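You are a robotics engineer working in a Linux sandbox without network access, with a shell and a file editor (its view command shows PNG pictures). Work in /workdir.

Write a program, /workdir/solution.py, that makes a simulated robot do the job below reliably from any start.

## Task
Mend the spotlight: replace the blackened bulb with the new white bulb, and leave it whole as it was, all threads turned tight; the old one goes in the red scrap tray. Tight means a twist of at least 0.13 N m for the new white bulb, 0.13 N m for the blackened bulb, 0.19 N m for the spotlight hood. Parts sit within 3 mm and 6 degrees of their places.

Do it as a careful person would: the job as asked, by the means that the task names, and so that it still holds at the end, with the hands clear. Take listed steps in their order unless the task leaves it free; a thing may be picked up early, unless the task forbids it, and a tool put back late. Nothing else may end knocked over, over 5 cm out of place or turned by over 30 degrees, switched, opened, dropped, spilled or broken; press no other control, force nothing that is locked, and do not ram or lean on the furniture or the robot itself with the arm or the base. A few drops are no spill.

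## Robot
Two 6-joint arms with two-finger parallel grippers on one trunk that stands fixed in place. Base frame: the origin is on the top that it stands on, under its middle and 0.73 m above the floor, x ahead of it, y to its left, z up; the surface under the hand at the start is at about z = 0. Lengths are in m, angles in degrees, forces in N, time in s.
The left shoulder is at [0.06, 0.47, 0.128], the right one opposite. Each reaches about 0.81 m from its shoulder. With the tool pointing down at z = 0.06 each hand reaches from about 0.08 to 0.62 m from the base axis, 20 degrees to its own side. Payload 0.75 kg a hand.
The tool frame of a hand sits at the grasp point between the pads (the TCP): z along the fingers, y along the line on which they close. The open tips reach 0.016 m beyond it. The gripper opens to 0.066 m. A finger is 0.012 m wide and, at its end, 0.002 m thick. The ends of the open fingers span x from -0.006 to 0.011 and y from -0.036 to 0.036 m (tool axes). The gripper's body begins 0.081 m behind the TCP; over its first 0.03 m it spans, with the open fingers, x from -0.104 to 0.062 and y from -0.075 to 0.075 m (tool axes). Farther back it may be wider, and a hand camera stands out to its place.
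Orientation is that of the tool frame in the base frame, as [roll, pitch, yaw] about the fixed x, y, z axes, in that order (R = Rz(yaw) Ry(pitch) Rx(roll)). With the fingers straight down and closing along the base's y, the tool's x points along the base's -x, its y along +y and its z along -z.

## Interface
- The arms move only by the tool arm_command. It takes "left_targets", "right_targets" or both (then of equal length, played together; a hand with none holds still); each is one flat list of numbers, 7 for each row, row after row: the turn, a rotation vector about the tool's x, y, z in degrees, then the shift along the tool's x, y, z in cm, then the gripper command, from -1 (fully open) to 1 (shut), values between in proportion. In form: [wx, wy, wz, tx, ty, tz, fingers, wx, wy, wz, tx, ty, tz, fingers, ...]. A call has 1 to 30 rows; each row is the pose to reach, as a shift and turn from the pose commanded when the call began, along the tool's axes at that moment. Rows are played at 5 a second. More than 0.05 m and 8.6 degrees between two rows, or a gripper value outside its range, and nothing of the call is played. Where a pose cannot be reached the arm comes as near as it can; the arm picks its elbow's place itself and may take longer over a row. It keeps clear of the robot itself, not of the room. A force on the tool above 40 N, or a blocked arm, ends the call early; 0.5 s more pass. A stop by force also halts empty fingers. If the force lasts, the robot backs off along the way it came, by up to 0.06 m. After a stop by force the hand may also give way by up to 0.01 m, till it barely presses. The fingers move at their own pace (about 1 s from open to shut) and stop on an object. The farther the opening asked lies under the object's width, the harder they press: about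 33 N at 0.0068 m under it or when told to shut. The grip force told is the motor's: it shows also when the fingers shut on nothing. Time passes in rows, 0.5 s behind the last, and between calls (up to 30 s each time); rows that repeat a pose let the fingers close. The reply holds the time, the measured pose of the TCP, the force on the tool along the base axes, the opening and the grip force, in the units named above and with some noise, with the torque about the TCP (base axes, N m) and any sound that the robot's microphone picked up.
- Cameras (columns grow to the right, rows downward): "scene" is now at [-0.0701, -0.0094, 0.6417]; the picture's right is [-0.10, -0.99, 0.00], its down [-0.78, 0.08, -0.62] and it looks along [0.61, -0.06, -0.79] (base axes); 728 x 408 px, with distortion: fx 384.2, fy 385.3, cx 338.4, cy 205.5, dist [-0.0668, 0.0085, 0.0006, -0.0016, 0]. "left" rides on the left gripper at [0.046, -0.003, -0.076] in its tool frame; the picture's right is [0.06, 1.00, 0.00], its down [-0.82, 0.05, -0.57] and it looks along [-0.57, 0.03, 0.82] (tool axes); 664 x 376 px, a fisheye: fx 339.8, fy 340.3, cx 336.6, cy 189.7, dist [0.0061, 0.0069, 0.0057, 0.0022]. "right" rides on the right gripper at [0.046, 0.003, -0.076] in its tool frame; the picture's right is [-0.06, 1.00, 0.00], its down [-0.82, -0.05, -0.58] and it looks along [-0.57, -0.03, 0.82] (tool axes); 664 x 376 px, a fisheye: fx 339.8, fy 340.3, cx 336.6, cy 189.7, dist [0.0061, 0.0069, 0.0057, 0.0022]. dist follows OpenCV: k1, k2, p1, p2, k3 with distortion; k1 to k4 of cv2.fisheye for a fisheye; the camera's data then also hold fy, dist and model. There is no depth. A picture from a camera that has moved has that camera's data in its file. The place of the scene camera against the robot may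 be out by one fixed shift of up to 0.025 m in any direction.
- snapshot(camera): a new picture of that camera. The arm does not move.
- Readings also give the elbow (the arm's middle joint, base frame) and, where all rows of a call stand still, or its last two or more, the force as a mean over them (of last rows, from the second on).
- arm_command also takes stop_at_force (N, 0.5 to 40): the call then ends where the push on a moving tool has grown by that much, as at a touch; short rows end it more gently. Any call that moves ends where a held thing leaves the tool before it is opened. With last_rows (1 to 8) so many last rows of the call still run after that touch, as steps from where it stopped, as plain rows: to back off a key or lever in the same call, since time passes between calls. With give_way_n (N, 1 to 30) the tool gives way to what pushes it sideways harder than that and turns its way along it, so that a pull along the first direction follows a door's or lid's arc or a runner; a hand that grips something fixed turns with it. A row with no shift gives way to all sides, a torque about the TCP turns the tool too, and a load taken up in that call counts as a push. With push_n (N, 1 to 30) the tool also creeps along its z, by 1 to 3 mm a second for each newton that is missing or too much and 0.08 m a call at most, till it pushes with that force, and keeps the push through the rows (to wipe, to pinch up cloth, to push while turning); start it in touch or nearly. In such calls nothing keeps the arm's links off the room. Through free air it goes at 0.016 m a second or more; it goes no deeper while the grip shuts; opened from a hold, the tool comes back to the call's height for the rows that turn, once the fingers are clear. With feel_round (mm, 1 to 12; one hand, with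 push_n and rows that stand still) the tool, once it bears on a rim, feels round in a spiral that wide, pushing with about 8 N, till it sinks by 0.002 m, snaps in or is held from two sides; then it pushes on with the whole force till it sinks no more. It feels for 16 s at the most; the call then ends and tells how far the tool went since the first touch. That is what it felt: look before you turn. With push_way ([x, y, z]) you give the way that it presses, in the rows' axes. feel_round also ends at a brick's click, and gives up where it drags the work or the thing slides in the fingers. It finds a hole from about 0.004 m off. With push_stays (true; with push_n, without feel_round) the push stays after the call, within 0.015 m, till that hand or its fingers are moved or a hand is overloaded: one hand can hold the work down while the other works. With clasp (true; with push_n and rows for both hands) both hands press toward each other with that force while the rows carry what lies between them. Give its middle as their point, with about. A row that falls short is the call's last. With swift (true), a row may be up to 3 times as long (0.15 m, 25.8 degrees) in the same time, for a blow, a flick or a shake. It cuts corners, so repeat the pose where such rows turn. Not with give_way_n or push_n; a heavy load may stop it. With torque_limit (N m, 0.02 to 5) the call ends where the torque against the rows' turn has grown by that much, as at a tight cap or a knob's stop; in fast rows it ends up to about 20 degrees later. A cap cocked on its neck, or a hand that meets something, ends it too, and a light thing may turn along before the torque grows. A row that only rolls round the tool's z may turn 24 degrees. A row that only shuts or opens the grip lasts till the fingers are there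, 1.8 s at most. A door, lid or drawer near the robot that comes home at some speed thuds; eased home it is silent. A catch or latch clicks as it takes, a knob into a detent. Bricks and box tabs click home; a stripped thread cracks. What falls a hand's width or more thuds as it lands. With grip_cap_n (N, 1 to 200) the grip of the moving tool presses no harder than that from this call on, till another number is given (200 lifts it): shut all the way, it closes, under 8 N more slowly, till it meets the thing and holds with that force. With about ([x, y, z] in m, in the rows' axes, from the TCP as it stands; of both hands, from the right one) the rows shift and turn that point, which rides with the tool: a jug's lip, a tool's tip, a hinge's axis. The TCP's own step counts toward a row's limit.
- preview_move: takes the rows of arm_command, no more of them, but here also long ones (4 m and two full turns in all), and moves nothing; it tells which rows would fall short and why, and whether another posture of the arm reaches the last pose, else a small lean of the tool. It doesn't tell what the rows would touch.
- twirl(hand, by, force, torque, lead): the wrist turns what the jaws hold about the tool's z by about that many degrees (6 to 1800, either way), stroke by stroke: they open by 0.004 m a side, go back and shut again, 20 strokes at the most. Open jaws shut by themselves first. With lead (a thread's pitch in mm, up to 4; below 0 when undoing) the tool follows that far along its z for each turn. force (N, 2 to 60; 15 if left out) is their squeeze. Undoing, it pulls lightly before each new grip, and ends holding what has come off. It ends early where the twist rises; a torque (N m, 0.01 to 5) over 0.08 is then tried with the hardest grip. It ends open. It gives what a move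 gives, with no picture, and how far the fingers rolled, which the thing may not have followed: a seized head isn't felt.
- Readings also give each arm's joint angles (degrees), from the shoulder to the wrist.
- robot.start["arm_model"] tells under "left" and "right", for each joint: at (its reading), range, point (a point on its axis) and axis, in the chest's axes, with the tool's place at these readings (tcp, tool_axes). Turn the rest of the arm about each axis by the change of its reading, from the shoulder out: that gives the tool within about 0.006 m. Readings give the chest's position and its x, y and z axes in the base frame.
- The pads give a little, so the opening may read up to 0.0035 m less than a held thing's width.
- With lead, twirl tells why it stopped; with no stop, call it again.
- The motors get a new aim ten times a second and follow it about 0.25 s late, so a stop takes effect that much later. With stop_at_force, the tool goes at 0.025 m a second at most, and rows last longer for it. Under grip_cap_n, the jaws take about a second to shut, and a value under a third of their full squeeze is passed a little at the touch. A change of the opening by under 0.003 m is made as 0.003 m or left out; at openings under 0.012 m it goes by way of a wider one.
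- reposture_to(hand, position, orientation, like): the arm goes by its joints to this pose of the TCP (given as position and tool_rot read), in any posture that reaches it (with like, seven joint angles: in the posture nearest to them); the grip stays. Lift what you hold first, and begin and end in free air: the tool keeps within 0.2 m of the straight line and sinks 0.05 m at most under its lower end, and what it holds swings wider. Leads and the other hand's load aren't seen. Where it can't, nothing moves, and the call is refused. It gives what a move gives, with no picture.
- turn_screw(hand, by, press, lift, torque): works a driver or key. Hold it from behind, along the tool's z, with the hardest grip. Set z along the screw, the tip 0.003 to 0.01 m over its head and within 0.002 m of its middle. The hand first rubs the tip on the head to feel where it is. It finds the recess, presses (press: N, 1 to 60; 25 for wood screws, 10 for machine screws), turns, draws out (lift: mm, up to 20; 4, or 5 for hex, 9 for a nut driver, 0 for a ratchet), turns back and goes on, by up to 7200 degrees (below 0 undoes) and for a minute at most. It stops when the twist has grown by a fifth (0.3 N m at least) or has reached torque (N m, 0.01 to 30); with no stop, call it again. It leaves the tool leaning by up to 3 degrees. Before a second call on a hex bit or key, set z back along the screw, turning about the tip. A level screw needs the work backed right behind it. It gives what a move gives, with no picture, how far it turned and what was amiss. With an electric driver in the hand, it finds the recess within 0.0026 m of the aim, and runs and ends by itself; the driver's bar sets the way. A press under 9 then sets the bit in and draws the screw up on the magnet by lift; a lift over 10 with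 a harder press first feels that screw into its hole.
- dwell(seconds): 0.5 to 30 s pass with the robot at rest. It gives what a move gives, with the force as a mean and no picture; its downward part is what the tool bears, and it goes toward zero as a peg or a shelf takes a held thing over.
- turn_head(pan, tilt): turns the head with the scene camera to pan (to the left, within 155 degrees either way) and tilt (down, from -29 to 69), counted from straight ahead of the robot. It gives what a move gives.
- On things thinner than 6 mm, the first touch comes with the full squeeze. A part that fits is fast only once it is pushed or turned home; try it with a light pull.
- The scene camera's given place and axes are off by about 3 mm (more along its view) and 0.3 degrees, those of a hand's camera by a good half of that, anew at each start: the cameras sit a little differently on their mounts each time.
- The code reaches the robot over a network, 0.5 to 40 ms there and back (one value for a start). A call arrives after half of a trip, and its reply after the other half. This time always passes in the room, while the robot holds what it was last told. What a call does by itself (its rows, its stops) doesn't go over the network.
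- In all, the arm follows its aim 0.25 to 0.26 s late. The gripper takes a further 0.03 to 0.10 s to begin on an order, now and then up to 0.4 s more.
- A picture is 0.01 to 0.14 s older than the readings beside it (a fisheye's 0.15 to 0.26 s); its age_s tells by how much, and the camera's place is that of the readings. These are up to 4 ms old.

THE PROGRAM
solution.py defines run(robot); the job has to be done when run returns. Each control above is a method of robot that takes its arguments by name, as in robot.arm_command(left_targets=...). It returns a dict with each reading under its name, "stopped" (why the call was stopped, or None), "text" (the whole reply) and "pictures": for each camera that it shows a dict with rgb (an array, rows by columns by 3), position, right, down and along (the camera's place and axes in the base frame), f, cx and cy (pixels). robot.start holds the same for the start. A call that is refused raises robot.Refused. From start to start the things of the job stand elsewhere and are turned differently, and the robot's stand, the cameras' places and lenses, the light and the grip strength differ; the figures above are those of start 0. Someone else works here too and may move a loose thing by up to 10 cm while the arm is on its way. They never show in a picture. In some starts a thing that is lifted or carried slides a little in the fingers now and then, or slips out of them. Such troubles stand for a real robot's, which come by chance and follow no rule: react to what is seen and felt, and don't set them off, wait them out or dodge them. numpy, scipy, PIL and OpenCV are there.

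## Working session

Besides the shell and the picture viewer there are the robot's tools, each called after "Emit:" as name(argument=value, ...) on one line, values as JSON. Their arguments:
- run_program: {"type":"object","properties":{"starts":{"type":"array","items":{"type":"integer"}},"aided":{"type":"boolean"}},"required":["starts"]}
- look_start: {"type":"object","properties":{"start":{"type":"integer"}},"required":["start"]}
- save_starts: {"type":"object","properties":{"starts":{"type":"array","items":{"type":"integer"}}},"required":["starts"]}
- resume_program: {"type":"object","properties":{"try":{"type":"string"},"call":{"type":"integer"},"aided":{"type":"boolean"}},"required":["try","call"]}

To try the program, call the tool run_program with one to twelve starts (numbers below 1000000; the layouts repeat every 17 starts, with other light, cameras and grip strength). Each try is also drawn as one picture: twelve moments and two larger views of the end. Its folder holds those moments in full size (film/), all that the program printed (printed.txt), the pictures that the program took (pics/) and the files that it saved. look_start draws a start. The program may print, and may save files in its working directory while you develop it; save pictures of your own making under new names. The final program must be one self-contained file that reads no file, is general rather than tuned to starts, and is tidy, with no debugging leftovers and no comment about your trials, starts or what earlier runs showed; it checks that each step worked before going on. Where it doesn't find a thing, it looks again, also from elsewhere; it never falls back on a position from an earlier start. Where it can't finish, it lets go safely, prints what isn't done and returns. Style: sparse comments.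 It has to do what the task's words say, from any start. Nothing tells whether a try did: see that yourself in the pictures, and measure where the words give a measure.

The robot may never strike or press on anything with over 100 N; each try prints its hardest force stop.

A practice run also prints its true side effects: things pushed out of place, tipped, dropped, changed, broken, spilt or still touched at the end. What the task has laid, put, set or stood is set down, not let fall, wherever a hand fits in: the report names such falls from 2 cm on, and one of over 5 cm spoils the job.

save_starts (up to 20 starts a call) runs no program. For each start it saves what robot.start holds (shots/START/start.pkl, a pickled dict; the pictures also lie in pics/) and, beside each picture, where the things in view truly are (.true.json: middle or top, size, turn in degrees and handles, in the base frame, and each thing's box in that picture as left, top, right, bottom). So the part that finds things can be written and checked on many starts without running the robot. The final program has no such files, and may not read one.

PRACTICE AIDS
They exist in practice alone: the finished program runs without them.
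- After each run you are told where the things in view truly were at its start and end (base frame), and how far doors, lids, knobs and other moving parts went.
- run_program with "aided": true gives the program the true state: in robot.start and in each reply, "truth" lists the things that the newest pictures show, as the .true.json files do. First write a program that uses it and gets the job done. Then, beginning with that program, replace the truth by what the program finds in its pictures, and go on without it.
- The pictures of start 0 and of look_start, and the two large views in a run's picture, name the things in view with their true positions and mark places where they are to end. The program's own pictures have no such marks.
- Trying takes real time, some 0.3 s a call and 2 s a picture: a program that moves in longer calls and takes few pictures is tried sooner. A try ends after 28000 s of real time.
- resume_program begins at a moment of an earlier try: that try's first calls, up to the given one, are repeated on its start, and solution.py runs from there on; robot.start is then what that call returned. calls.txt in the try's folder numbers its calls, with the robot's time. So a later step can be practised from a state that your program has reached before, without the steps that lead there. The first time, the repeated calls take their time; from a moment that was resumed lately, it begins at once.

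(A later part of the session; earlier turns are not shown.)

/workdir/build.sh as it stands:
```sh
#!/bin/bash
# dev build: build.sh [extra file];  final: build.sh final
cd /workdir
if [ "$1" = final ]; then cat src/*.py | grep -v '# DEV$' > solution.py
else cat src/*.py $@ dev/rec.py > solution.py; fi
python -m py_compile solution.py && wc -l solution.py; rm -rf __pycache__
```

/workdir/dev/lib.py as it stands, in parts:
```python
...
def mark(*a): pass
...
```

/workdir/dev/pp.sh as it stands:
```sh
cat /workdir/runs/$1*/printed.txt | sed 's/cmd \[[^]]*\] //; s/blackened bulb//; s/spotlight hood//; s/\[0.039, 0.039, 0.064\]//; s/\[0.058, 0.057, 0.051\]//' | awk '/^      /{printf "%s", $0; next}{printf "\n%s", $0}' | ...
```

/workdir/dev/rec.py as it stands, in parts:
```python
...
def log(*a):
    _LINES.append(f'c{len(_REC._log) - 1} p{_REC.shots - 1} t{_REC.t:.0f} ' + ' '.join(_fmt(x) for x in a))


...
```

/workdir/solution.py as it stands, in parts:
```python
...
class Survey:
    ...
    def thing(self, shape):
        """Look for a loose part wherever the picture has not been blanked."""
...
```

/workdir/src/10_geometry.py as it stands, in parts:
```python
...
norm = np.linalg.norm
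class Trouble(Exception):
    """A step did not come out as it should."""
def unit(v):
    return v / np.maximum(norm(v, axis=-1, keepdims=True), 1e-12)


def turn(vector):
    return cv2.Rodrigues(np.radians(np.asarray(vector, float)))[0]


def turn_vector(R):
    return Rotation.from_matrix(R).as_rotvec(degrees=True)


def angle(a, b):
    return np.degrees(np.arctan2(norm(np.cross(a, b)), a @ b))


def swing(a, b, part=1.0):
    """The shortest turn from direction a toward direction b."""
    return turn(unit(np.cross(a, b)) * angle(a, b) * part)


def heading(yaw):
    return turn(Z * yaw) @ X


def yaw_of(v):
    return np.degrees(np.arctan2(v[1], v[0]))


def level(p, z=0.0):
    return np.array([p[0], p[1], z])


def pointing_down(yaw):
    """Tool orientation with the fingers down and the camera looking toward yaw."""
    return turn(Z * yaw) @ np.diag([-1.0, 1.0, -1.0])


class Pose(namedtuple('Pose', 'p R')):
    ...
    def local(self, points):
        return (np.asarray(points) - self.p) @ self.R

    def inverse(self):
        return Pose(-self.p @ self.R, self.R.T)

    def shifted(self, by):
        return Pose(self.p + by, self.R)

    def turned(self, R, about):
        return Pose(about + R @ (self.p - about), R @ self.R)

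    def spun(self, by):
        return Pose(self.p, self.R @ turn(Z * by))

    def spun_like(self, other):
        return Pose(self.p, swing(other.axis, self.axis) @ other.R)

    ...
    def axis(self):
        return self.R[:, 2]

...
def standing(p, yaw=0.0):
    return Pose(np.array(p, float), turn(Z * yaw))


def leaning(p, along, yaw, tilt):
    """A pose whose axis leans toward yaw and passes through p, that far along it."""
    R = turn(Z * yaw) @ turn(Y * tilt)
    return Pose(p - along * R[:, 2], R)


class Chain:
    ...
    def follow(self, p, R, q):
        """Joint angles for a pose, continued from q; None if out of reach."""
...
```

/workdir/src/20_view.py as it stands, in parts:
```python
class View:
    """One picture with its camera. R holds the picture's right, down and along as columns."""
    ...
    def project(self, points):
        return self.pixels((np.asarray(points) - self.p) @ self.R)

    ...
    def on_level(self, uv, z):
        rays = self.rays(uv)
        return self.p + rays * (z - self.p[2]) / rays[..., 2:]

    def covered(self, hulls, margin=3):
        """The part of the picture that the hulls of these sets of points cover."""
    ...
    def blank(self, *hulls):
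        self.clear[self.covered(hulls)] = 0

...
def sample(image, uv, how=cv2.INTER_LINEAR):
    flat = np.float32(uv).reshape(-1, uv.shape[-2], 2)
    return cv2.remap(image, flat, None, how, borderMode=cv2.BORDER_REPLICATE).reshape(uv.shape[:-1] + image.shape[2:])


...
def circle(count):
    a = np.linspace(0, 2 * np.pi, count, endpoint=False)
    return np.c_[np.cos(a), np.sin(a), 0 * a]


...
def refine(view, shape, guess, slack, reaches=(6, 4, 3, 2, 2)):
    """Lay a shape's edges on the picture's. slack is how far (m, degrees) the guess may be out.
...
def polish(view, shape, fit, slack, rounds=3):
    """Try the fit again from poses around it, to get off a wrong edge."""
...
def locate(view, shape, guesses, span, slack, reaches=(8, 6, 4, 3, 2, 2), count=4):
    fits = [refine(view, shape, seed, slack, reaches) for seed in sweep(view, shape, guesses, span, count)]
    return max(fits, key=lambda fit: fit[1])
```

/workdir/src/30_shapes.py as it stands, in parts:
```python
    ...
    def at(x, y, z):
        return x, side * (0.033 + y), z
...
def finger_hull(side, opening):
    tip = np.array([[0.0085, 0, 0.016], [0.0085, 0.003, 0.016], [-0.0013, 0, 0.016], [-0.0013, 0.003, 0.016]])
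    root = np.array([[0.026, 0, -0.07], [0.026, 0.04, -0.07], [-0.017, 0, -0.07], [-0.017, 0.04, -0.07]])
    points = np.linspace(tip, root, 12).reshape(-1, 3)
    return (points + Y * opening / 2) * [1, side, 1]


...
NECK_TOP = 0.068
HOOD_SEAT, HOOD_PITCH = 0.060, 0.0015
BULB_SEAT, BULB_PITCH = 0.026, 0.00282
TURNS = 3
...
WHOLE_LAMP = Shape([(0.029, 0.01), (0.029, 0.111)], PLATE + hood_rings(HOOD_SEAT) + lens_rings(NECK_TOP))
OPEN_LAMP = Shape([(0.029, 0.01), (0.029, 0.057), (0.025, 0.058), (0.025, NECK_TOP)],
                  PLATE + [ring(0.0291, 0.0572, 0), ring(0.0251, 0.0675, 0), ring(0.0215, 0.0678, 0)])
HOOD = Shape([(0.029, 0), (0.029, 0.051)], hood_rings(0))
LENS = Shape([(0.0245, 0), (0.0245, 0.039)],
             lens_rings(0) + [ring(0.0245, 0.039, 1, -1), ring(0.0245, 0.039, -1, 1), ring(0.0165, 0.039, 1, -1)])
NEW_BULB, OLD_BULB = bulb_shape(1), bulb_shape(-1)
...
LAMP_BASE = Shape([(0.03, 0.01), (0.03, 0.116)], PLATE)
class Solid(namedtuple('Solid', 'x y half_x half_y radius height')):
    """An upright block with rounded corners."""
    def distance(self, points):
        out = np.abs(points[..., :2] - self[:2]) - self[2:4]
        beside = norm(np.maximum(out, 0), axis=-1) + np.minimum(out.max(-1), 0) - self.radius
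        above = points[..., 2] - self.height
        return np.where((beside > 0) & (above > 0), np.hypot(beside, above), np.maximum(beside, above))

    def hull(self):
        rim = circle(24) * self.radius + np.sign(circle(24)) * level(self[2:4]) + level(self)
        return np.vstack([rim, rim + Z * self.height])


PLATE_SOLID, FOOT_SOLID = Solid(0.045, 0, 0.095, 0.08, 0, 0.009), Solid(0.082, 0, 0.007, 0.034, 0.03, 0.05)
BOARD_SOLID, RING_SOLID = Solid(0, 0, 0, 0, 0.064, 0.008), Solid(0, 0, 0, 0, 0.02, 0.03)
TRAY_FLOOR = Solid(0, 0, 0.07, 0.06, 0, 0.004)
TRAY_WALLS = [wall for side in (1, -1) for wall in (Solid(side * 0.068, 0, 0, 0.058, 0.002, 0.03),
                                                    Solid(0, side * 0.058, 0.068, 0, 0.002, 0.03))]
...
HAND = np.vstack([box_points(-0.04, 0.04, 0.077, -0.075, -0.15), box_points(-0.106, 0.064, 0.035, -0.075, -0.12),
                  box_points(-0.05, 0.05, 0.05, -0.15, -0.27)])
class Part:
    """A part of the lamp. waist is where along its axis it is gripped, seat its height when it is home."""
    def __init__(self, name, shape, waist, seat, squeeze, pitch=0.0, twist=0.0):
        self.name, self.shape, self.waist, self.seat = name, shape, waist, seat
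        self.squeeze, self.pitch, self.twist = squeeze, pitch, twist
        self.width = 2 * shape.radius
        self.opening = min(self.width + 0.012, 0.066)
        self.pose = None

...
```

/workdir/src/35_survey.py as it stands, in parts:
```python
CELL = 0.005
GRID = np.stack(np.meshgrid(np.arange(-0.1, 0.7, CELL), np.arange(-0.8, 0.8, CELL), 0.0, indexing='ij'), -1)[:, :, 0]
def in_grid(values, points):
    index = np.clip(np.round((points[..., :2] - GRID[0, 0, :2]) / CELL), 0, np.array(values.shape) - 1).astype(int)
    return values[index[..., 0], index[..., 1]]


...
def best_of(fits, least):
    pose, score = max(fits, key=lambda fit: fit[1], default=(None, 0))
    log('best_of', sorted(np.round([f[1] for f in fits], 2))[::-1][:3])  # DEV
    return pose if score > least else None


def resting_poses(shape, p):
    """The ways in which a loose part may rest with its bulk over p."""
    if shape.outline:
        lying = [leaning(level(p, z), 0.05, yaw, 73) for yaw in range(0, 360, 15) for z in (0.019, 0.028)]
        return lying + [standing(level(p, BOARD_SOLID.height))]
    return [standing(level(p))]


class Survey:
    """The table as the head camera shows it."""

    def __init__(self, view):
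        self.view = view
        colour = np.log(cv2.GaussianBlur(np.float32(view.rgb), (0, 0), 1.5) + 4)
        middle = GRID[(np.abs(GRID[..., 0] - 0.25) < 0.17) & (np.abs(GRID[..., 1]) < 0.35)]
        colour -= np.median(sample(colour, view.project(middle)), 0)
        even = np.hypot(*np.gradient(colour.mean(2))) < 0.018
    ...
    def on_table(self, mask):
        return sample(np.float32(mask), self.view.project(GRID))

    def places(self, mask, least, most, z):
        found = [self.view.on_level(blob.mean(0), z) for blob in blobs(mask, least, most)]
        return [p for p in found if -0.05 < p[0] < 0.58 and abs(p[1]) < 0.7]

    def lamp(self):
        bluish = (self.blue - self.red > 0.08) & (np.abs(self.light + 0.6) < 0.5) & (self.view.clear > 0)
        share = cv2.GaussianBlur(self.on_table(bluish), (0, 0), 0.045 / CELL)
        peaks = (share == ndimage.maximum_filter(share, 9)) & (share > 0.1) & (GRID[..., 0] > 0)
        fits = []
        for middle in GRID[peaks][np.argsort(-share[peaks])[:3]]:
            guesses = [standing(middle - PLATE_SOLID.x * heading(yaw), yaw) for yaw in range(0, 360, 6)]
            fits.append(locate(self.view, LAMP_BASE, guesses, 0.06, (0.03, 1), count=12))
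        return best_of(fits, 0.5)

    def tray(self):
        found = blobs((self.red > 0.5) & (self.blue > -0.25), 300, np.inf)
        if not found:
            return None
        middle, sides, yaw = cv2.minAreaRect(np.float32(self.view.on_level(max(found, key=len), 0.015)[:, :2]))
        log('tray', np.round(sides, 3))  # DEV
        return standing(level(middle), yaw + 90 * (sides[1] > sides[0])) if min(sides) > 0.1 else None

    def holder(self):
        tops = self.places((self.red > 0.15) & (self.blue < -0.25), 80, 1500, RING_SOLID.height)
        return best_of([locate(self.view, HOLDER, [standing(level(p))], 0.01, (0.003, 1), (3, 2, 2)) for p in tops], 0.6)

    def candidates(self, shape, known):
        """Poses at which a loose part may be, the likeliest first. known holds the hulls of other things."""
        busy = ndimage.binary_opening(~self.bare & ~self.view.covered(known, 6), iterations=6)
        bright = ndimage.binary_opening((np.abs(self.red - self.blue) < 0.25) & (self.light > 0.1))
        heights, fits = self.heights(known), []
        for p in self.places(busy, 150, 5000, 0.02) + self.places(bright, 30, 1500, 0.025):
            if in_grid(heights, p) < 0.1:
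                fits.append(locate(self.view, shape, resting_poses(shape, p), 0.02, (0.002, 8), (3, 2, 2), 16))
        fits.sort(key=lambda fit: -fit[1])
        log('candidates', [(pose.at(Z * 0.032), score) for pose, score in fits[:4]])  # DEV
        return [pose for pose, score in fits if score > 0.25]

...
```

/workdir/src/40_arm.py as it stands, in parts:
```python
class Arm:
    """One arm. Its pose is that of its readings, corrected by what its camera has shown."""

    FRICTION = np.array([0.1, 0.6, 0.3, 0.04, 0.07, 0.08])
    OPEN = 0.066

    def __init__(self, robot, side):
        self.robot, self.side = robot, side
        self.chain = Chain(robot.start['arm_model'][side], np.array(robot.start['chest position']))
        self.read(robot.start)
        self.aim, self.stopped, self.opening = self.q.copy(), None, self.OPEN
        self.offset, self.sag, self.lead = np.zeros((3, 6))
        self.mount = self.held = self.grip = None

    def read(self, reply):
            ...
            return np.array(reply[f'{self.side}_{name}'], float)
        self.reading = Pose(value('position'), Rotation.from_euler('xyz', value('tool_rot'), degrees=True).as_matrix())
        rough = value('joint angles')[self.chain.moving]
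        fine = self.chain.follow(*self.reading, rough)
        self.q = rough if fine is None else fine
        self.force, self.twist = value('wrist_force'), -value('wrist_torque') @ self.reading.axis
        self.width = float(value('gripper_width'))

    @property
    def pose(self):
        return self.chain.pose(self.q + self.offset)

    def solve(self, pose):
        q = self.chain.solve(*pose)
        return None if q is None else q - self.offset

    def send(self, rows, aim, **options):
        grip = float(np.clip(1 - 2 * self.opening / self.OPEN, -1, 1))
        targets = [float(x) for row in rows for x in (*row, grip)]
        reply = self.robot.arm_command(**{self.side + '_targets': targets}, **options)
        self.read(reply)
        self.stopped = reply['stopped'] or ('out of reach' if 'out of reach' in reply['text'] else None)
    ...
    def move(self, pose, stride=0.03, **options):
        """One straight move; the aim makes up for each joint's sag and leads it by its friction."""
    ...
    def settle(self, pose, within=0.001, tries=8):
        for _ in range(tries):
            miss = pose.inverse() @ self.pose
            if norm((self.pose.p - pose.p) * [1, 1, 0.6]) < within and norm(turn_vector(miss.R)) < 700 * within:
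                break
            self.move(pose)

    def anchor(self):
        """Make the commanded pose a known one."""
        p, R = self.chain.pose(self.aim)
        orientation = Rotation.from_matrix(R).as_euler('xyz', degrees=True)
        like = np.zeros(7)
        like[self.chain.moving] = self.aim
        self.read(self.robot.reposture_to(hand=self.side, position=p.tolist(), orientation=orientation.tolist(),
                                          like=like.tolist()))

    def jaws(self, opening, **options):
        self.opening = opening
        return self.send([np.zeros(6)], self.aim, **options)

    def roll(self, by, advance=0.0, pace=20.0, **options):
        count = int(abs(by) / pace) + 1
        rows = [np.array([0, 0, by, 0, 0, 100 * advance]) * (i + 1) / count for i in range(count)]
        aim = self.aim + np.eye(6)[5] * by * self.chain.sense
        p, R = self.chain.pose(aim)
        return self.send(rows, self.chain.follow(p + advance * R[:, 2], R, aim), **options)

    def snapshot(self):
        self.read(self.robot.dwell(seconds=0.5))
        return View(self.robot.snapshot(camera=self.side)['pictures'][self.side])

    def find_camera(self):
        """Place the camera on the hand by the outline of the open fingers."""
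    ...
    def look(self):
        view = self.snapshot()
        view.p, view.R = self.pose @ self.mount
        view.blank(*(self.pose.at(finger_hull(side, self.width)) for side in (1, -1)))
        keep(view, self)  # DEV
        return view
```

```bash
cd /workdir && python - <<'EOF'
s=open('/workdir/src/35_survey.py').read()
s=s.replace("return best_of(fits, 0.5)","return best_of(fits, 0.65)")
a=s.index("    def candidates"); 
s=s[:a]+'''    def unknown(self, hulls):
        return ~self.bare & ~self.view.covered(hulls, 6)

    def candidates(self, part, hulls, near):
        """Places at which a loose part may be, the likeliest first. hulls are those of the known things."""
        unknown = self.unknown(hulls)
        bright = ndimage.binary_opening((np.abs(self.red - self.blue) < 0.25) & (self.light > 0.1))
        ranked = []
        for p in self.places(ndimage.binary_opening(unknown, iterations=6), 150, 5000) + self.places(bright, 30, 1500):
            if sample(np.float32(unknown), self.view.project(level(p) + 0.075 * circle(24))).mean() < 0.45:
                pose, score = locate(self.view, part.shape, part.resting_poses(p), 0.02, (0.002, 8), (3, 2, 2), 16)
                ranked += [(score - 0.5 * norm(p - near), pose.at(Z * part.waist))] * (score > 0.2)
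        ranked.sort(key=lambda entry: -entry[0])
        log('candidates', ranked)  # DEV
        return [p for _, p in ranked]

    def heights(self, hulls):
        """How high the large unknown things may stand."""
        labels = ndimage.label(ndimage.binary_opening(self.on_table(self.unknown(hulls)) > 0.5, iterations=6))[0]
        large = (labels > 0) & (np.bincount(labels.ravel()) * CELL ** 2 > 0.015)[labels]
        return 3 * CELL * ndimage.distance_transform_edt(large)

    def room(self):
        """The distance from each place on the table to the nearest thing."""
        return CELL * ndimage.distance_transform_edt(self.on_table(self.bare) > 0.5)
'''
s=s.replace("def places(self, mask, least, most, z):","def places(self, mask, least, most, z=0.025):").replace("* (score > 0.2)","* bool(score > 0.2)")
a=s.index("def resting_poses"); b=s.index("class Survey")
s=s[:a]+s[b:]
open('/workdir/src/35_survey.py','w').write(s)

s=open('/workdir/src/30_shapes.py').read()
a=s.index("    @property\n    def middle")
s=s[:a]+'''    def resting_poses(self, p):
        """The ways in which it may rest with its waist over p."""
        if self.shape.outline:
            lying = [leaning(level(p, z), self.waist, yaw, 73) for yaw in range(0, 360, 15) for z in (0.019, 0.028)]
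            return lying + [standing(level(p, BOARD_SOLID.height))]
        return [standing(level(p))]

    def solid(self):
        half = self.shape.height / 2
        top = self.pose.at(self.shape.hull())[:, 2].max()
        return (standing(level(self.pose.at(Z * half)), yaw_of(self.pose.axis)),
                Solid(0, 0, 0.7 * half * norm(self.pose.axis[:2]), 0, self.shape.radius, top))
'''
open('/workdir/src/30_shapes.py','w').write(s)

s=open('/workdir/src/40_arm.py').read()
s=s.replace('''    def anchor(self):''','''    def feel(self, way, reach, force):
        """Go that far in short steps, unless something resists with that force; tells whether it did."""
        start = self.pose
        for _ in range(int(reach / 0.001) + 8):
            gone = (self.pose.p - start.p) @ way
            if gone > reach:
                return False
            self.move(start.shifted((gone + 0.002) * way))
            log('  feel', 1000 * (self.pose.p - start.p), self.force)  # DEV
            if -self.force @ way > force:
                break
        return True

    def above(self, pose):
        """The pose at carrying height, drawn in toward the shoulder as far as is needed to reach it."""
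        raised = Pose(level(pose.p, max(pose.p[2], self.CRUISE)), pose.R)
        inward = unit(level(self.chain.shoulder - pose.p))
        options = (raised.shifted(by * inward) for by in np.arange(0, 0.1, 0.01))
        return next((option for option in options if self.solve(option) is not None), raised)

    def rise(self):
        if self.pose.p[2] < self.CRUISE - 0.01:
            self.move(self.above(self.pose), 0.02)

    def travel(self, goal):
        """Go over everything on the table, and round the head's post."""
        self.rise()
        here, there = self.pose, self.above(goal)
        run = level(there.p - here.p)
        part = -here.p @ run / max(run @ run, 1e-9)
        nearest = level(here.p) + part * run
        if 0 < part < 1 and norm(nearest) < 0.14:
            self.move(Pose(level(0.16 * unit(nearest), self.CRUISE), swing(here.axis, there.axis, part) @ here.R))
        self.move(there)
        if norm(there.p - goal.p) > 0.002:
            self.move(goal, 0.015)

    def anchor(self):''')
s=s.replace("    OPEN = 0.066\n","    OPEN, CRUISE = 0.066, 0.17\n")
s=s.replace('''                break
            self.move(pose)
''','''                break
            self.move(pose)
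            log('  settle', 1000 * (self.pose.p - pose.p), turn_vector(self.pose.R @ pose.R.T), self.force)  # DEV
''')
s=s.replace('''    def solve(self, pose):''','''    @property
    def wrist(self):
        """How far the wrist is rolled in the sense that tightens."""
        return self.q[5] * self.chain.sense

    def solve(self, pose):''')
s=s.replace('''        return self.send(rows, self.chain.follow(p + advance * R[:, 2], R, aim), **options)
''','''        done = self.send(rows, self.chain.follow(p + advance * R[:, 2], R, aim), **options)
        log('  roll', by, self.wrist, self.twist, self.force, self.width, 1000 * self.pose.p)  # DEV
        return done
''')
open('/workdir/src/40_arm.py','w').write(s)
EOF
cat > src/50_job.py <<'EOF'


class Job:
    def __init__(self, robot):
        self.robot = robot
        self.arms = [Arm(robot, side) for side in ('left', 'right')]
        self.hood = Part('hood', HOOD, 0.0305, HOOD_SEAT, 33, HOOD_PITCH, 0.42)
        self.lens = Part('lens', LENS, 0.0185, NECK_TOP, 22)
        self.old = Part('blackened bulb', OLD_BULB, 0.051, BULB_SEAT, 28, BULB_PITCH)
        self.new = Part('new bulb', NEW_BULB, 0.051, BULB_SEAT, 28, BULB_PITCH, 0.32)
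        self.stack = [self.old, self.lens, self.hood]
        self.head_shift = np.zeros(3)
        self.lamp = self.tray = self.holder = self.survey = self.heights = None

    # What stands where

    def solids(self, but=None):
        top = max([NECK_TOP] + [part.seat + part.shape.height for part in self.stack if part is not but])
        found = [(self.lamp, solid) for solid in (Solid(0, 0, 0, 0, 0.029, top), FOOT_SOLID, PLATE_SOLID)]
        if self.tray:
            found += [(self.tray, solid) for solid in TRAY_WALLS + [TRAY_FLOOR]]
        if self.holder:
            found += [(self.holder, BOARD_SOLID), (self.holder, RING_SOLID)]
        loose = [part for part in (self.hood, self.lens, self.new) if part.pose and part not in self.stack]
        return found + [part.solid() for part in loose if part is not but]

    def hulls(self):
        return [pose.at(solid.hull()) for pose, solid in self.solids()]

    def look_round(self):
        for arm in self.arms:
            self.park(arm)
        for pan, tilt in ((0, 66), (20, 58), (-20, 58)):
            self.robot.turn_head(pan=pan, tilt=tilt)
            self.robot.dwell(seconds=0.5)
            view = View(self.robot.snapshot(camera='scene')['pictures']['scene'])
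            view.p += self.head_shift
            survey = Survey(view)
            lamp = survey.lamp()
            if lamp:
                break
        else:
            raise Trouble('the spotlight is not in sight')
        self.survey, self.lamp = survey, standing(view.on_level(view.project(lamp.p), 0), lamp.yaw)
        self.tray, self.holder = survey.tray(), survey.holder()
        view.blank(*self.hulls()[:2])
        self.heights = survey.heights(self.hulls())
        log('survey', self.lamp.p, self.lamp.yaw, self.tray and self.tray.p, self.holder and self.holder.p)  # DEV

    def true_up(self, arm, first):
        """Work out an arm's joint errors from a look at the lamp; the first arm also places the head camera."""
        out = level(self.lamp.p - arm.chain.shoulder)
        for back, height in ((0.07, 0.17), (0.11, 0.2)):
            reach = min(norm(out) - back, 0.52)
            self.go(arm, Pose(level(arm.chain.shoulder, height) + reach * unit(out), pointing_down(yaw_of(out))))
            view, top = arm.look(), self.lamp.at(Z * WHOLE_LAMP.height)
            guesses = [self.lamp] + [self.lamp.turned(turn(3 * way), top) for way in circle(6)]
            seen, score = locate(view, WHOLE_LAMP, guesses, 0.045, (0.02, 5), (12, 8, 6, 4, 3, 2), 8)
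            mark(view, WHOLE_LAMP, seen, score)  # DEV
            if score > 0.6:
                break
        else:
            raise Trouble(f'the {arm.side} camera does not show the spotlight')
        if first:
            self.head_shift += level(seen.p - self.lamp.p)
            self.lamp = standing(level(seen.p), self.lamp.yaw)
        q = arm.chain.follow(*(self.lamp @ seen.inverse() @ arm.pose), arm.q)
        log('true_up', arm.side, score, q - arm.q, 1000 * self.head_shift)  # DEV
        if q is None or np.abs(q - arm.q).max() > 10:
            raise Trouble('the spotlight has been moved')
        arm.offset = q - arm.q

    # Moving

    def park(self, arm):
        home = Pose(np.array([0.28, arm.chain.shoulder[1], 0.24]), pointing_down(0))
        if norm(arm.pose.p - home.p) > 0.04:
            arm.travel(home)

    def go(self, arm, goal):
        self.park(self.arms[arm is self.arms[0]])
        arm.travel(goal)

    def nearest_arm(self, p):
        return min(self.arms, key=lambda arm: norm(p - arm.chain.shoulder))

    def ease(self, arm, tool, part):
        """How well the arm can hold this pose with its fingers open round the part; -inf if not at all."""
        lean = angle(tool.axis, -Z)
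        if lean > 58:
            return -np.inf
        fingers = np.vstack([finger_hull(side, part.opening) for side in (1, -1)])
        points = tool.at(np.vstack([fingers, HAND]))
        gaps = np.min([solid.distance(pose.local(points)) for pose, solid in self.solids(part)]
                      + [points[:, 2] - in_grid(self.heights, points), norm(points[:, :2], axis=1) - 0.03], 0)
        gap = min(gaps[:len(fingers)].min(), gaps[len(fingers):].min() / 3, 0.008)
        q = arm.solve(tool) if gap > 0.0015 else None
        if q is None:
            return -np.inf
        stretch = norm(tool.at(-0.2 * Z) - arm.chain.shoulder)
        return gap / 0.004 - lean / 100 - abs(q[3]) / 200 - (q[5] / 200) ** 4 - max(stretch - 0.55, 0) / 0.04

    def easiest(self, arm, part, poses, grip):
        """Of the part's poses, each spun every way about its axis, the one that suits the arm best."""
        options = [pose.spun(by) for pose in poses for by in range(0, 360, 12)]
        return max(((self.ease(arm, pose @ grip.inverse(), part), pose) for pose in options),
                   key=lambda entry: entry[0], default=(-np.inf, None))

    # Seeing parts

    def inspect(self, part, p):
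        arm = self.nearest_arm(p)
        hover = Pose(np.array([-0.02, 0, 0]), part.grip().R)
        for height in (0.1, 0.15):
            ease, place = self.easiest(arm, part, [standing(level(p, height))], hover)
            if ease > -np.inf:
                self.go(arm, place @ hover.inverse())
                view, slack = arm.look(), (0.01, 10)
                fit = locate(view, part.shape, part.resting_poses(p), 0.025, slack, count=12)
                pose, score = polish(view, part.shape, fit, slack)
                mark(view, part.shape, pose, score)  # DEV
                log('inspect', part.name, score, pose.at(Z * 0.032), yaw_of(pose.axis), angle(pose.axis, Z))  # DEV
                if score > 0.58:
                    part.pose = pose
                    return True
        return False

    def find(self, part):
        for again in (False, True):
            if again:
                self.look_round()
            for p in self.survey.candidates(part, self.hulls(), (self.holder or self.lamp).p)[:1 + 3 * again]:
                if self.inspect(part, p):
                    return
        raise Trouble(f'the {part.name} is not in sight')

    def sight(self, arm, part, span):
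        view = arm.look()
        slack = (0.004, 0.3) if part.pose.axis[2] > 0.9 else (0.004, 5)
        pose, score = locate(view, part.shape, [part.pose], span, slack)
        mark(view, part.shape, pose, score)  # DEV
        log('sight', part.name, score, 1000 * pose.p, 1000 * (pose.p - part.pose.p), angle(pose.axis, Z))  # DEV
        if score < 0.45:
            part.pose = None
            raise Trouble(f'the {part.name} is not where it was')
        part.pose = pose
        if pose.axis[2] > 0.9:
            part.pose = pose.turned(swing(pose.axis, Z), pose.at(Z * part.shape.height))
        if part in self.stack:
            self.lamp = standing(level(part.pose.p), self.lamp.yaw)

    def sight_held(self, arm):
        """See how the part sits in the fingers now; gives the view without it."""
        view, part = arm.look(), arm.held
        guess, slack = arm.pose @ arm.grip, (0.003, 5)
        fit = refine(view, part.shape, guess, slack, (8, 6, 4, 3, 2, 2))
        pose, score = polish(view, part.shape, fit, slack)
        mark(view, part.shape, pose, score)  # DEV
        log('held', part.name, score, 1000 * (arm.pose.local(pose.p) - arm.grip.p), angle(pose.axis, guess.axis))  # DEV
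        if score < 0.45:
            raise Trouble(f'the {part.name} does not sit right in the fingers')
        arm.grip = arm.pose.inverse() @ pose.spun_like(guess)
        view.blank(pose.at(part.shape.hull()))
        return view

    # Taking and putting down

    def close_in(self, arm, part, grip, span=0.003):
        """Bring the open fingers round the part by eye, and shut them."""
        for _ in range(4):
            self.sight(arm, part, span)
            goal = part.pose.spun_like(arm.pose @ grip) @ grip.inverse()
            far = norm(goal.p - arm.pose.p) > 0.004
            if far:
                arm.settle(goal.shifted(goal.axis * (goal.axis @ (arm.pose.p - goal.p))), 0.0015)
                arm.move(goal, 0.006)
            else:
                arm.settle(goal, 0.0007)
                break
        arm.jaws(0, grip_cap_n=part.squeeze)
        log('shut', part.name, arm.width, arm.force, 1000 * arm.pose.local(goal.p))  # DEV
        if abs(arm.width + 0.0015 - part.width) > 0.003:
            arm.jaws(part.opening)
            raise Trouble(f'the fingers missed the {part.name}')
        arm.held, arm.grip = part, grip

    def grasp(self, arm, part, pose, lean=0.0):
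        grip = part.grip(lean)
        goal = pose @ grip.inverse()
        arm.opening = part.opening
        self.go(arm, goal.shifted(-0.045 * goal.axis))
        self.close_in(arm, part, grip, 0.015)

    def release(self, arm):
        part, arm.held = arm.held, None
        part.pose = arm.pose @ arm.grip
        arm.jaws(part.opening)

    def withdraw(self, arm):
        back = arm.pose.shifted(-0.035 * arm.pose.axis)
        if arm.solve(back) is not None:
            arm.move(back, 0.008)
        arm.rise()

    def lift(self, arm):
        arm.held.pose = None
        raised = arm.pose.shifted(0.045 * Z)
        if arm.solve(raised) is not None:
            arm.move(raised, 0.006)
        arm.rise()

    def regrip(self, arm, wrist):
        part = arm.held
        self.release(arm)
        arm.roll(wrist - arm.wrist)
        self.close_in(arm, part, part.grip())

    def take_off(self, arm, part):
        part.pose = self.lamp.shifted(Z * (part.seat + part.pitch * min(part.undone / 360, TURNS)))
        outward = yaw_of(self.lamp.p - arm.chain.shoulder)
        self.grasp(arm, part, standing(part.pose.p, outward + 180 - 150 * bool(part.pitch)))
        if part.pitch:
            self.unscrew(arm, part)
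        self.stack.remove(part)
        self.lift(arm)

    def unscrew(self, arm, part):
        for stroke in range(12):
            if stroke:
                self.regrip(arm, 155)
            start = arm.wrist
            if part.undone < 60:
                arm.roll(-60, -part.pitch / 6, 6)
            by = -155 - arm.wrist
            free = arm.roll(by, part.pitch * by / 360, torque_limit=0.2)
            part.undone += start - arm.wrist
            if (not free or part.undone > 360 * TURNS - 60) and not arm.feel(Z, 0.007, 7):
                return
        raise Trouble(f'the {part.name} does not come off')

    def set_down(self, arm, pose):
        goal = pose @ arm.grip.inverse()
        self.go(arm, goal.shifted(0.03 * Z))
        self.sight_held(arm)
        goal = pose @ arm.grip.inverse()
        arm.settle(goal.shifted(0.008 * Z), 0.002)
        if not arm.feel(-Z, 0.02, 5):
            raise Trouble(f'the {arm.held.name} found no rest')
        log('touch', 1000 * (arm.pose.p - goal.p))  # DEV
        self.release(arm)
        self.withdraw(arm)

    def free_spots(self, arm, near, but=None):
        room = self.survey.room()
        for pose, solid in self.solids(but):
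            room = np.minimum(room, solid.distance(pose.local(GRID)))
        reach = norm(GRID - level(arm.chain.shoulder), axis=-1)
        merit = 8 * np.minimum(room, 0.08) - norm(GRID - level(near), axis=-1)
        if self.new.pose and self.new is not but:
            behind = level(self.new.pose.p) + 0.14 * unit(level(self.new.pose.axis))
            merit += 3 * np.minimum(norm(GRID - behind, axis=-1), 0.15)
        merit[(room < 0.05) | (np.abs(reach - 0.37) > 0.14) | (norm(GRID, axis=-1) < 0.17) | (GRID[..., 0] < 0.06)] = -9
        for _ in range(4):
            if merit.max() > -9:
                spot = GRID[np.unravel_index(merit.argmax(), merit.shape)]
                merit[norm(GRID - spot, axis=-1) < 0.05] = -9
                yield spot

    def fetch(self, part, arm):
        """Gives an arm that holds the part."""
        for other in self.arms:
            if other.held is part:
                return other
        if part in self.stack:
            self.take_off(arm, part)
            return arm
        if part.pose is None:
            self.find(part)
        ease, pose = self.easiest(arm, part, [part.pose], part.grip())
        if ease == -np.inf:
            raise Trouble(f'the {part.name} cannot be reached')
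        self.grasp(arm, part, pose)
        self.lift(arm)
        return arm

    # The steps

    def get_bearings(self):
        for arm in self.arms:
            if arm.mount is None:
                self.park(arm)
                arm.anchor()
                arm.find_camera()
        self.look_round()
        worker = self.nearest_arm(self.lamp.p)
        self.true_up(worker, True)
        self.true_up(self.arms[worker is self.arms[0]], False)
        self.look_round()
        self.find(self.new)

    def set_aside(self, part):
        arm = self.fetch(part, self.nearest_arm(self.lamp.p))
        for spot in self.free_spots(arm, self.lamp.p):
            ease, pose = self.easiest(arm, part, [standing(spot)], arm.grip)
            log('spot', spot, ease)  # DEV
            if ease > -np.inf:
                return self.set_down(arm, pose)
        raise Trouble(f'there is no room to put the {part.name} down')

    def scrap(self):
        part = self.old
        arm = self.nearest_arm(self.tray.p)
        if norm(level(self.lamp.p - arm.chain.shoulder)) > 0.54:
            arm = self.nearest_arm(self.lamp.p)
        arm = self.fetch(part, arm)
        options = []
        for tilt in (35, 45, 52):
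            poses = [leaning(self.tray.at(Z * 0.005) - 0.025 * heading(yaw), 0, yaw, tilt) for yaw in range(0, 360, 20)]
            ease, pose = self.easiest(arm, part, poses, arm.grip)
            options.append((ease + tilt / 40, pose))
        ease, pose = max(options, key=lambda entry: entry[0])
        log('tray plan', arm.side, ease, angle(pose.axis, Z))  # DEV
        if ease == -np.inf:
            raise Trouble('the tray cannot be reached')
        self.set_down(arm, pose)
        arm.look()

    def over_socket(self, arm, grip):
        return self.easiest(arm, self.new, [self.lamp.shifted(Z * (BULB_SEAT + TURNS * BULB_PITCH))], grip)

    def stand_bulb(self):
        part = self.new
        if part.pose is None:
            self.find(part)
        plans = []
        for arm in self.arms:
            for lean in (30, 36, 42, 48, 54):
                ease, pose = self.easiest(arm, part, [part.pose], part.grip(lean))
                plans.append((ease + self.over_socket(arm, part.grip(lean))[0], arm, pose, lean))
        log('bulb plans', [plan[0] for plan in plans])  # DEV
        ease, arm, pose, lean = max(plans, key=lambda plan: plan[0])
        if ease == -np.inf:
            raise Trouble('the new bulb cannot be reached')
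        self.grasp(arm, part, pose, lean)
        self.lift(arm)
        pose = self.over_socket(arm, arm.grip)[1]
        self.go(arm, Pose(level(pose.p, NECK_TOP + 0.025), pose.R) @ arm.grip.inverse())
        for height, span in ((NECK_TOP + 0.003, 0.02), (0.055, 0.004), (0.052, 0.003)):
            view = self.sight_held(arm)
            lamp, score = locate(view, OPEN_LAMP, [self.lamp], span, (0.005, 1.5))
            mark(view, OPEN_LAMP, lamp, score)  # DEV
            log('lamp', score, 1000 * (lamp.p - self.lamp.p), angle(lamp.axis, Z))  # DEV
            if score < 0.5:
                raise Trouble('the spotlight is not where it was')
            self.lamp = standing(level(lamp.at(Z * 0.05)), lamp.yaw)
            arm.settle(Pose(lamp.at(Z * height), lamp.R).spun_like(pose) @ arm.grip.inverse())
        arm.feel(-Z, 0.03, 7)
        log('tip', 1000 * lamp.local((arm.pose @ arm.grip).p))  # DEV
        self.sight_held(arm)
        log('tip', 1000 * lamp.local((arm.pose @ arm.grip).p))  # DEV
        self.release(arm)
        self.stack.append(part)
        part.undone = 360 * TURNS
        self.withdraw(arm)

    def tighten(self, arm, part):
        for _ in range(12):
            if part.undone > 360 * TURNS - 90:
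                arm.feel(-Z, 0.006, 7)
            start = arm.wrist
            by = min(150 - start, 110 if part.undone > 360 * TURNS - 90 else 360)
            free = arm.roll(by, part.pitch * by / 360, torque_limit=0.15)
            while not free and arm.twist < part.twist and arm.wrist < 165:
                arm.roll(3)
            part.undone -= arm.wrist - start
            if arm.twist >= part.twist:
                self.release(arm)
                self.withdraw(arm)
                return
            self.regrip(arm, -155)
        raise Trouble(f'the {part.name} does not tighten')

    def screw_bulb(self):
        arm, part = self.nearest_arm(self.lamp.p), self.new
        part.pose = self.lamp.shifted(Z * (part.seat + part.pitch * min(part.undone / 360, TURNS)))
        self.grasp(arm, part, standing(part.pose.p, yaw_of(self.lamp.p - arm.chain.shoulder) + 180 + 50))
        self.tighten(arm, part)

    def put_back(self, part):
        arm = self.fetch(part, self.nearest_arm(self.lamp.p))
        top = self.stack[-1].seat + self.stack[-1].shape.height
        pose = standing(self.lamp.p, yaw_of(self.lamp.p - arm.chain.shoulder) + 180 + 50)
        self.go(arm, pose.shifted(Z * (top + 0.015)) @ arm.grip.inverse())
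        view = self.sight_held(arm)
        lamp, score = locate(view, LAMP_BASE, [self.lamp], 0.01, (0.003, 0.5))
        mark(view, LAMP_BASE, lamp, score)  # DEV
        log('lamp', score, 1000 * (lamp.p - self.lamp.p), angle(lamp.axis, Z))  # DEV
        arm.settle(pose.shifted(Z * (top + 0.004)) @ arm.grip.inverse(), 0.0006)
        arm.feel(-Z, 0.06, 5)
        log('base', 1000 * self.lamp.local((arm.pose @ arm.grip).p))  # DEV
        if (arm.pose @ arm.grip).p[2] > part.seat + TURNS * part.pitch + 0.003:
            raise Trouble(f'the {part.name} does not go on')
        self.stack.append(part)
        if part.pitch:
            part.undone = 360 * TURNS
            self.tighten(arm, part)
        else:
            self.release(arm)
            self.withdraw(arm)


def run(robot):
    job = Job(robot)
    job.get_bearings()
    job.set_aside(job.hood)
    job.set_aside(job.lens)
    job.scrap()
    job.stand_bulb()
    job.screw_bulb()
    job.put_back(job.lens)
    job.put_back(job.hood)
    job.look_round()
EOF
sed -i 's/        self.pose = None$/        self.pose, self.undone = None, 0.0/' src/30_shapes.py; sed -i 's/np.linspace(tip, root, 12)/np.linspace(tip, root, 30)/' src/30_shapes.py; ./build.sh
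```

```text
1268 solution.py
```

Emit:
run_program(starts=[0], aided=true)

```text
start 0: the program crashed; ended at 286 s after 214 calls; force stops 0; side effects: new bulb is still touched; picture: runs/017_start0/film.png
truly, at the start (base frame, m): swivel spotlight middle [0.333, -0.043, 0.034], turned -86.0 degrees; frosted lens middle [0.288, -0.046, 0.099], turned -86.0 degrees; new white bulb middle [0.183, -0.178, 0.019], turned -165.0 degrees; spotlight hood middle [0.288, -0.046, 0.086], turned -86.0 degrees; dud tray top [0.21, 0.185, 0.004], turned -92.0 degrees; bulb board middle [0.242, -0.212, 0.015], turned -88.0 degrees; red scrap tray middle [0.21, 0.185, 0.015], turned -92.0 degrees; leaflet middle [0.56, 0.01, 0.133], turned -91.0 degrees
truly, at the end (base frame, m): swivel spotlight middle [0.333, -0.043, 0.034], turned -86.0 degrees; reflector collar middle [0.065, -0.218, 0.014], turned -40.0 degrees; frosted lens middle [0.065, -0.218, 0.031], turned -40.0 degrees; new white bulb middle [0.289, -0.046, 0.128], turned 160.0 degrees; spotlight hood middle [0.389, -0.264, 0.026], turned -103.0 degrees; blackened bulb middle [0.214, 0.198, 0.019], turned -24.0 degrees; dud tray top [0.211, 0.186, 0.004], turned -92.0 degrees; bulb board middle [0.242, -0.212, 0.015], turned -88.0 degrees; yellow napkin middle [0.287, 0.592, 0.023], its own corners [[0.274, 0.602, 0.007], [0.323, 0.527, 0.005], [0.292, 0.556, 0.046], [0.3, 0.644, 0.005]], 15% lying open; white linen tub middle [0.3, 0.595, 0.015], turned -90.0 degrees; red scrap tray middle [0.211, 0.186, 0.015], turned -92.0 degrees; leaflet middle [0.56, 0.01, 0.133], turned -91.0 degrees
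Traceback (most recent call last):
  File "solution.py", line 1262, in run
    _main(_REC)
    ~~~~~^^^^^^
  File "solution.py", line 1180, in run
    job.stand_bulb()
    ~~~~~~~~~~~~~~^^
  File "solution.py", line 1116, in stand_bulb
    raise Trouble('the spotlight is not where it was')
<run_path>.Trouble: the spotlight is not where it was
```

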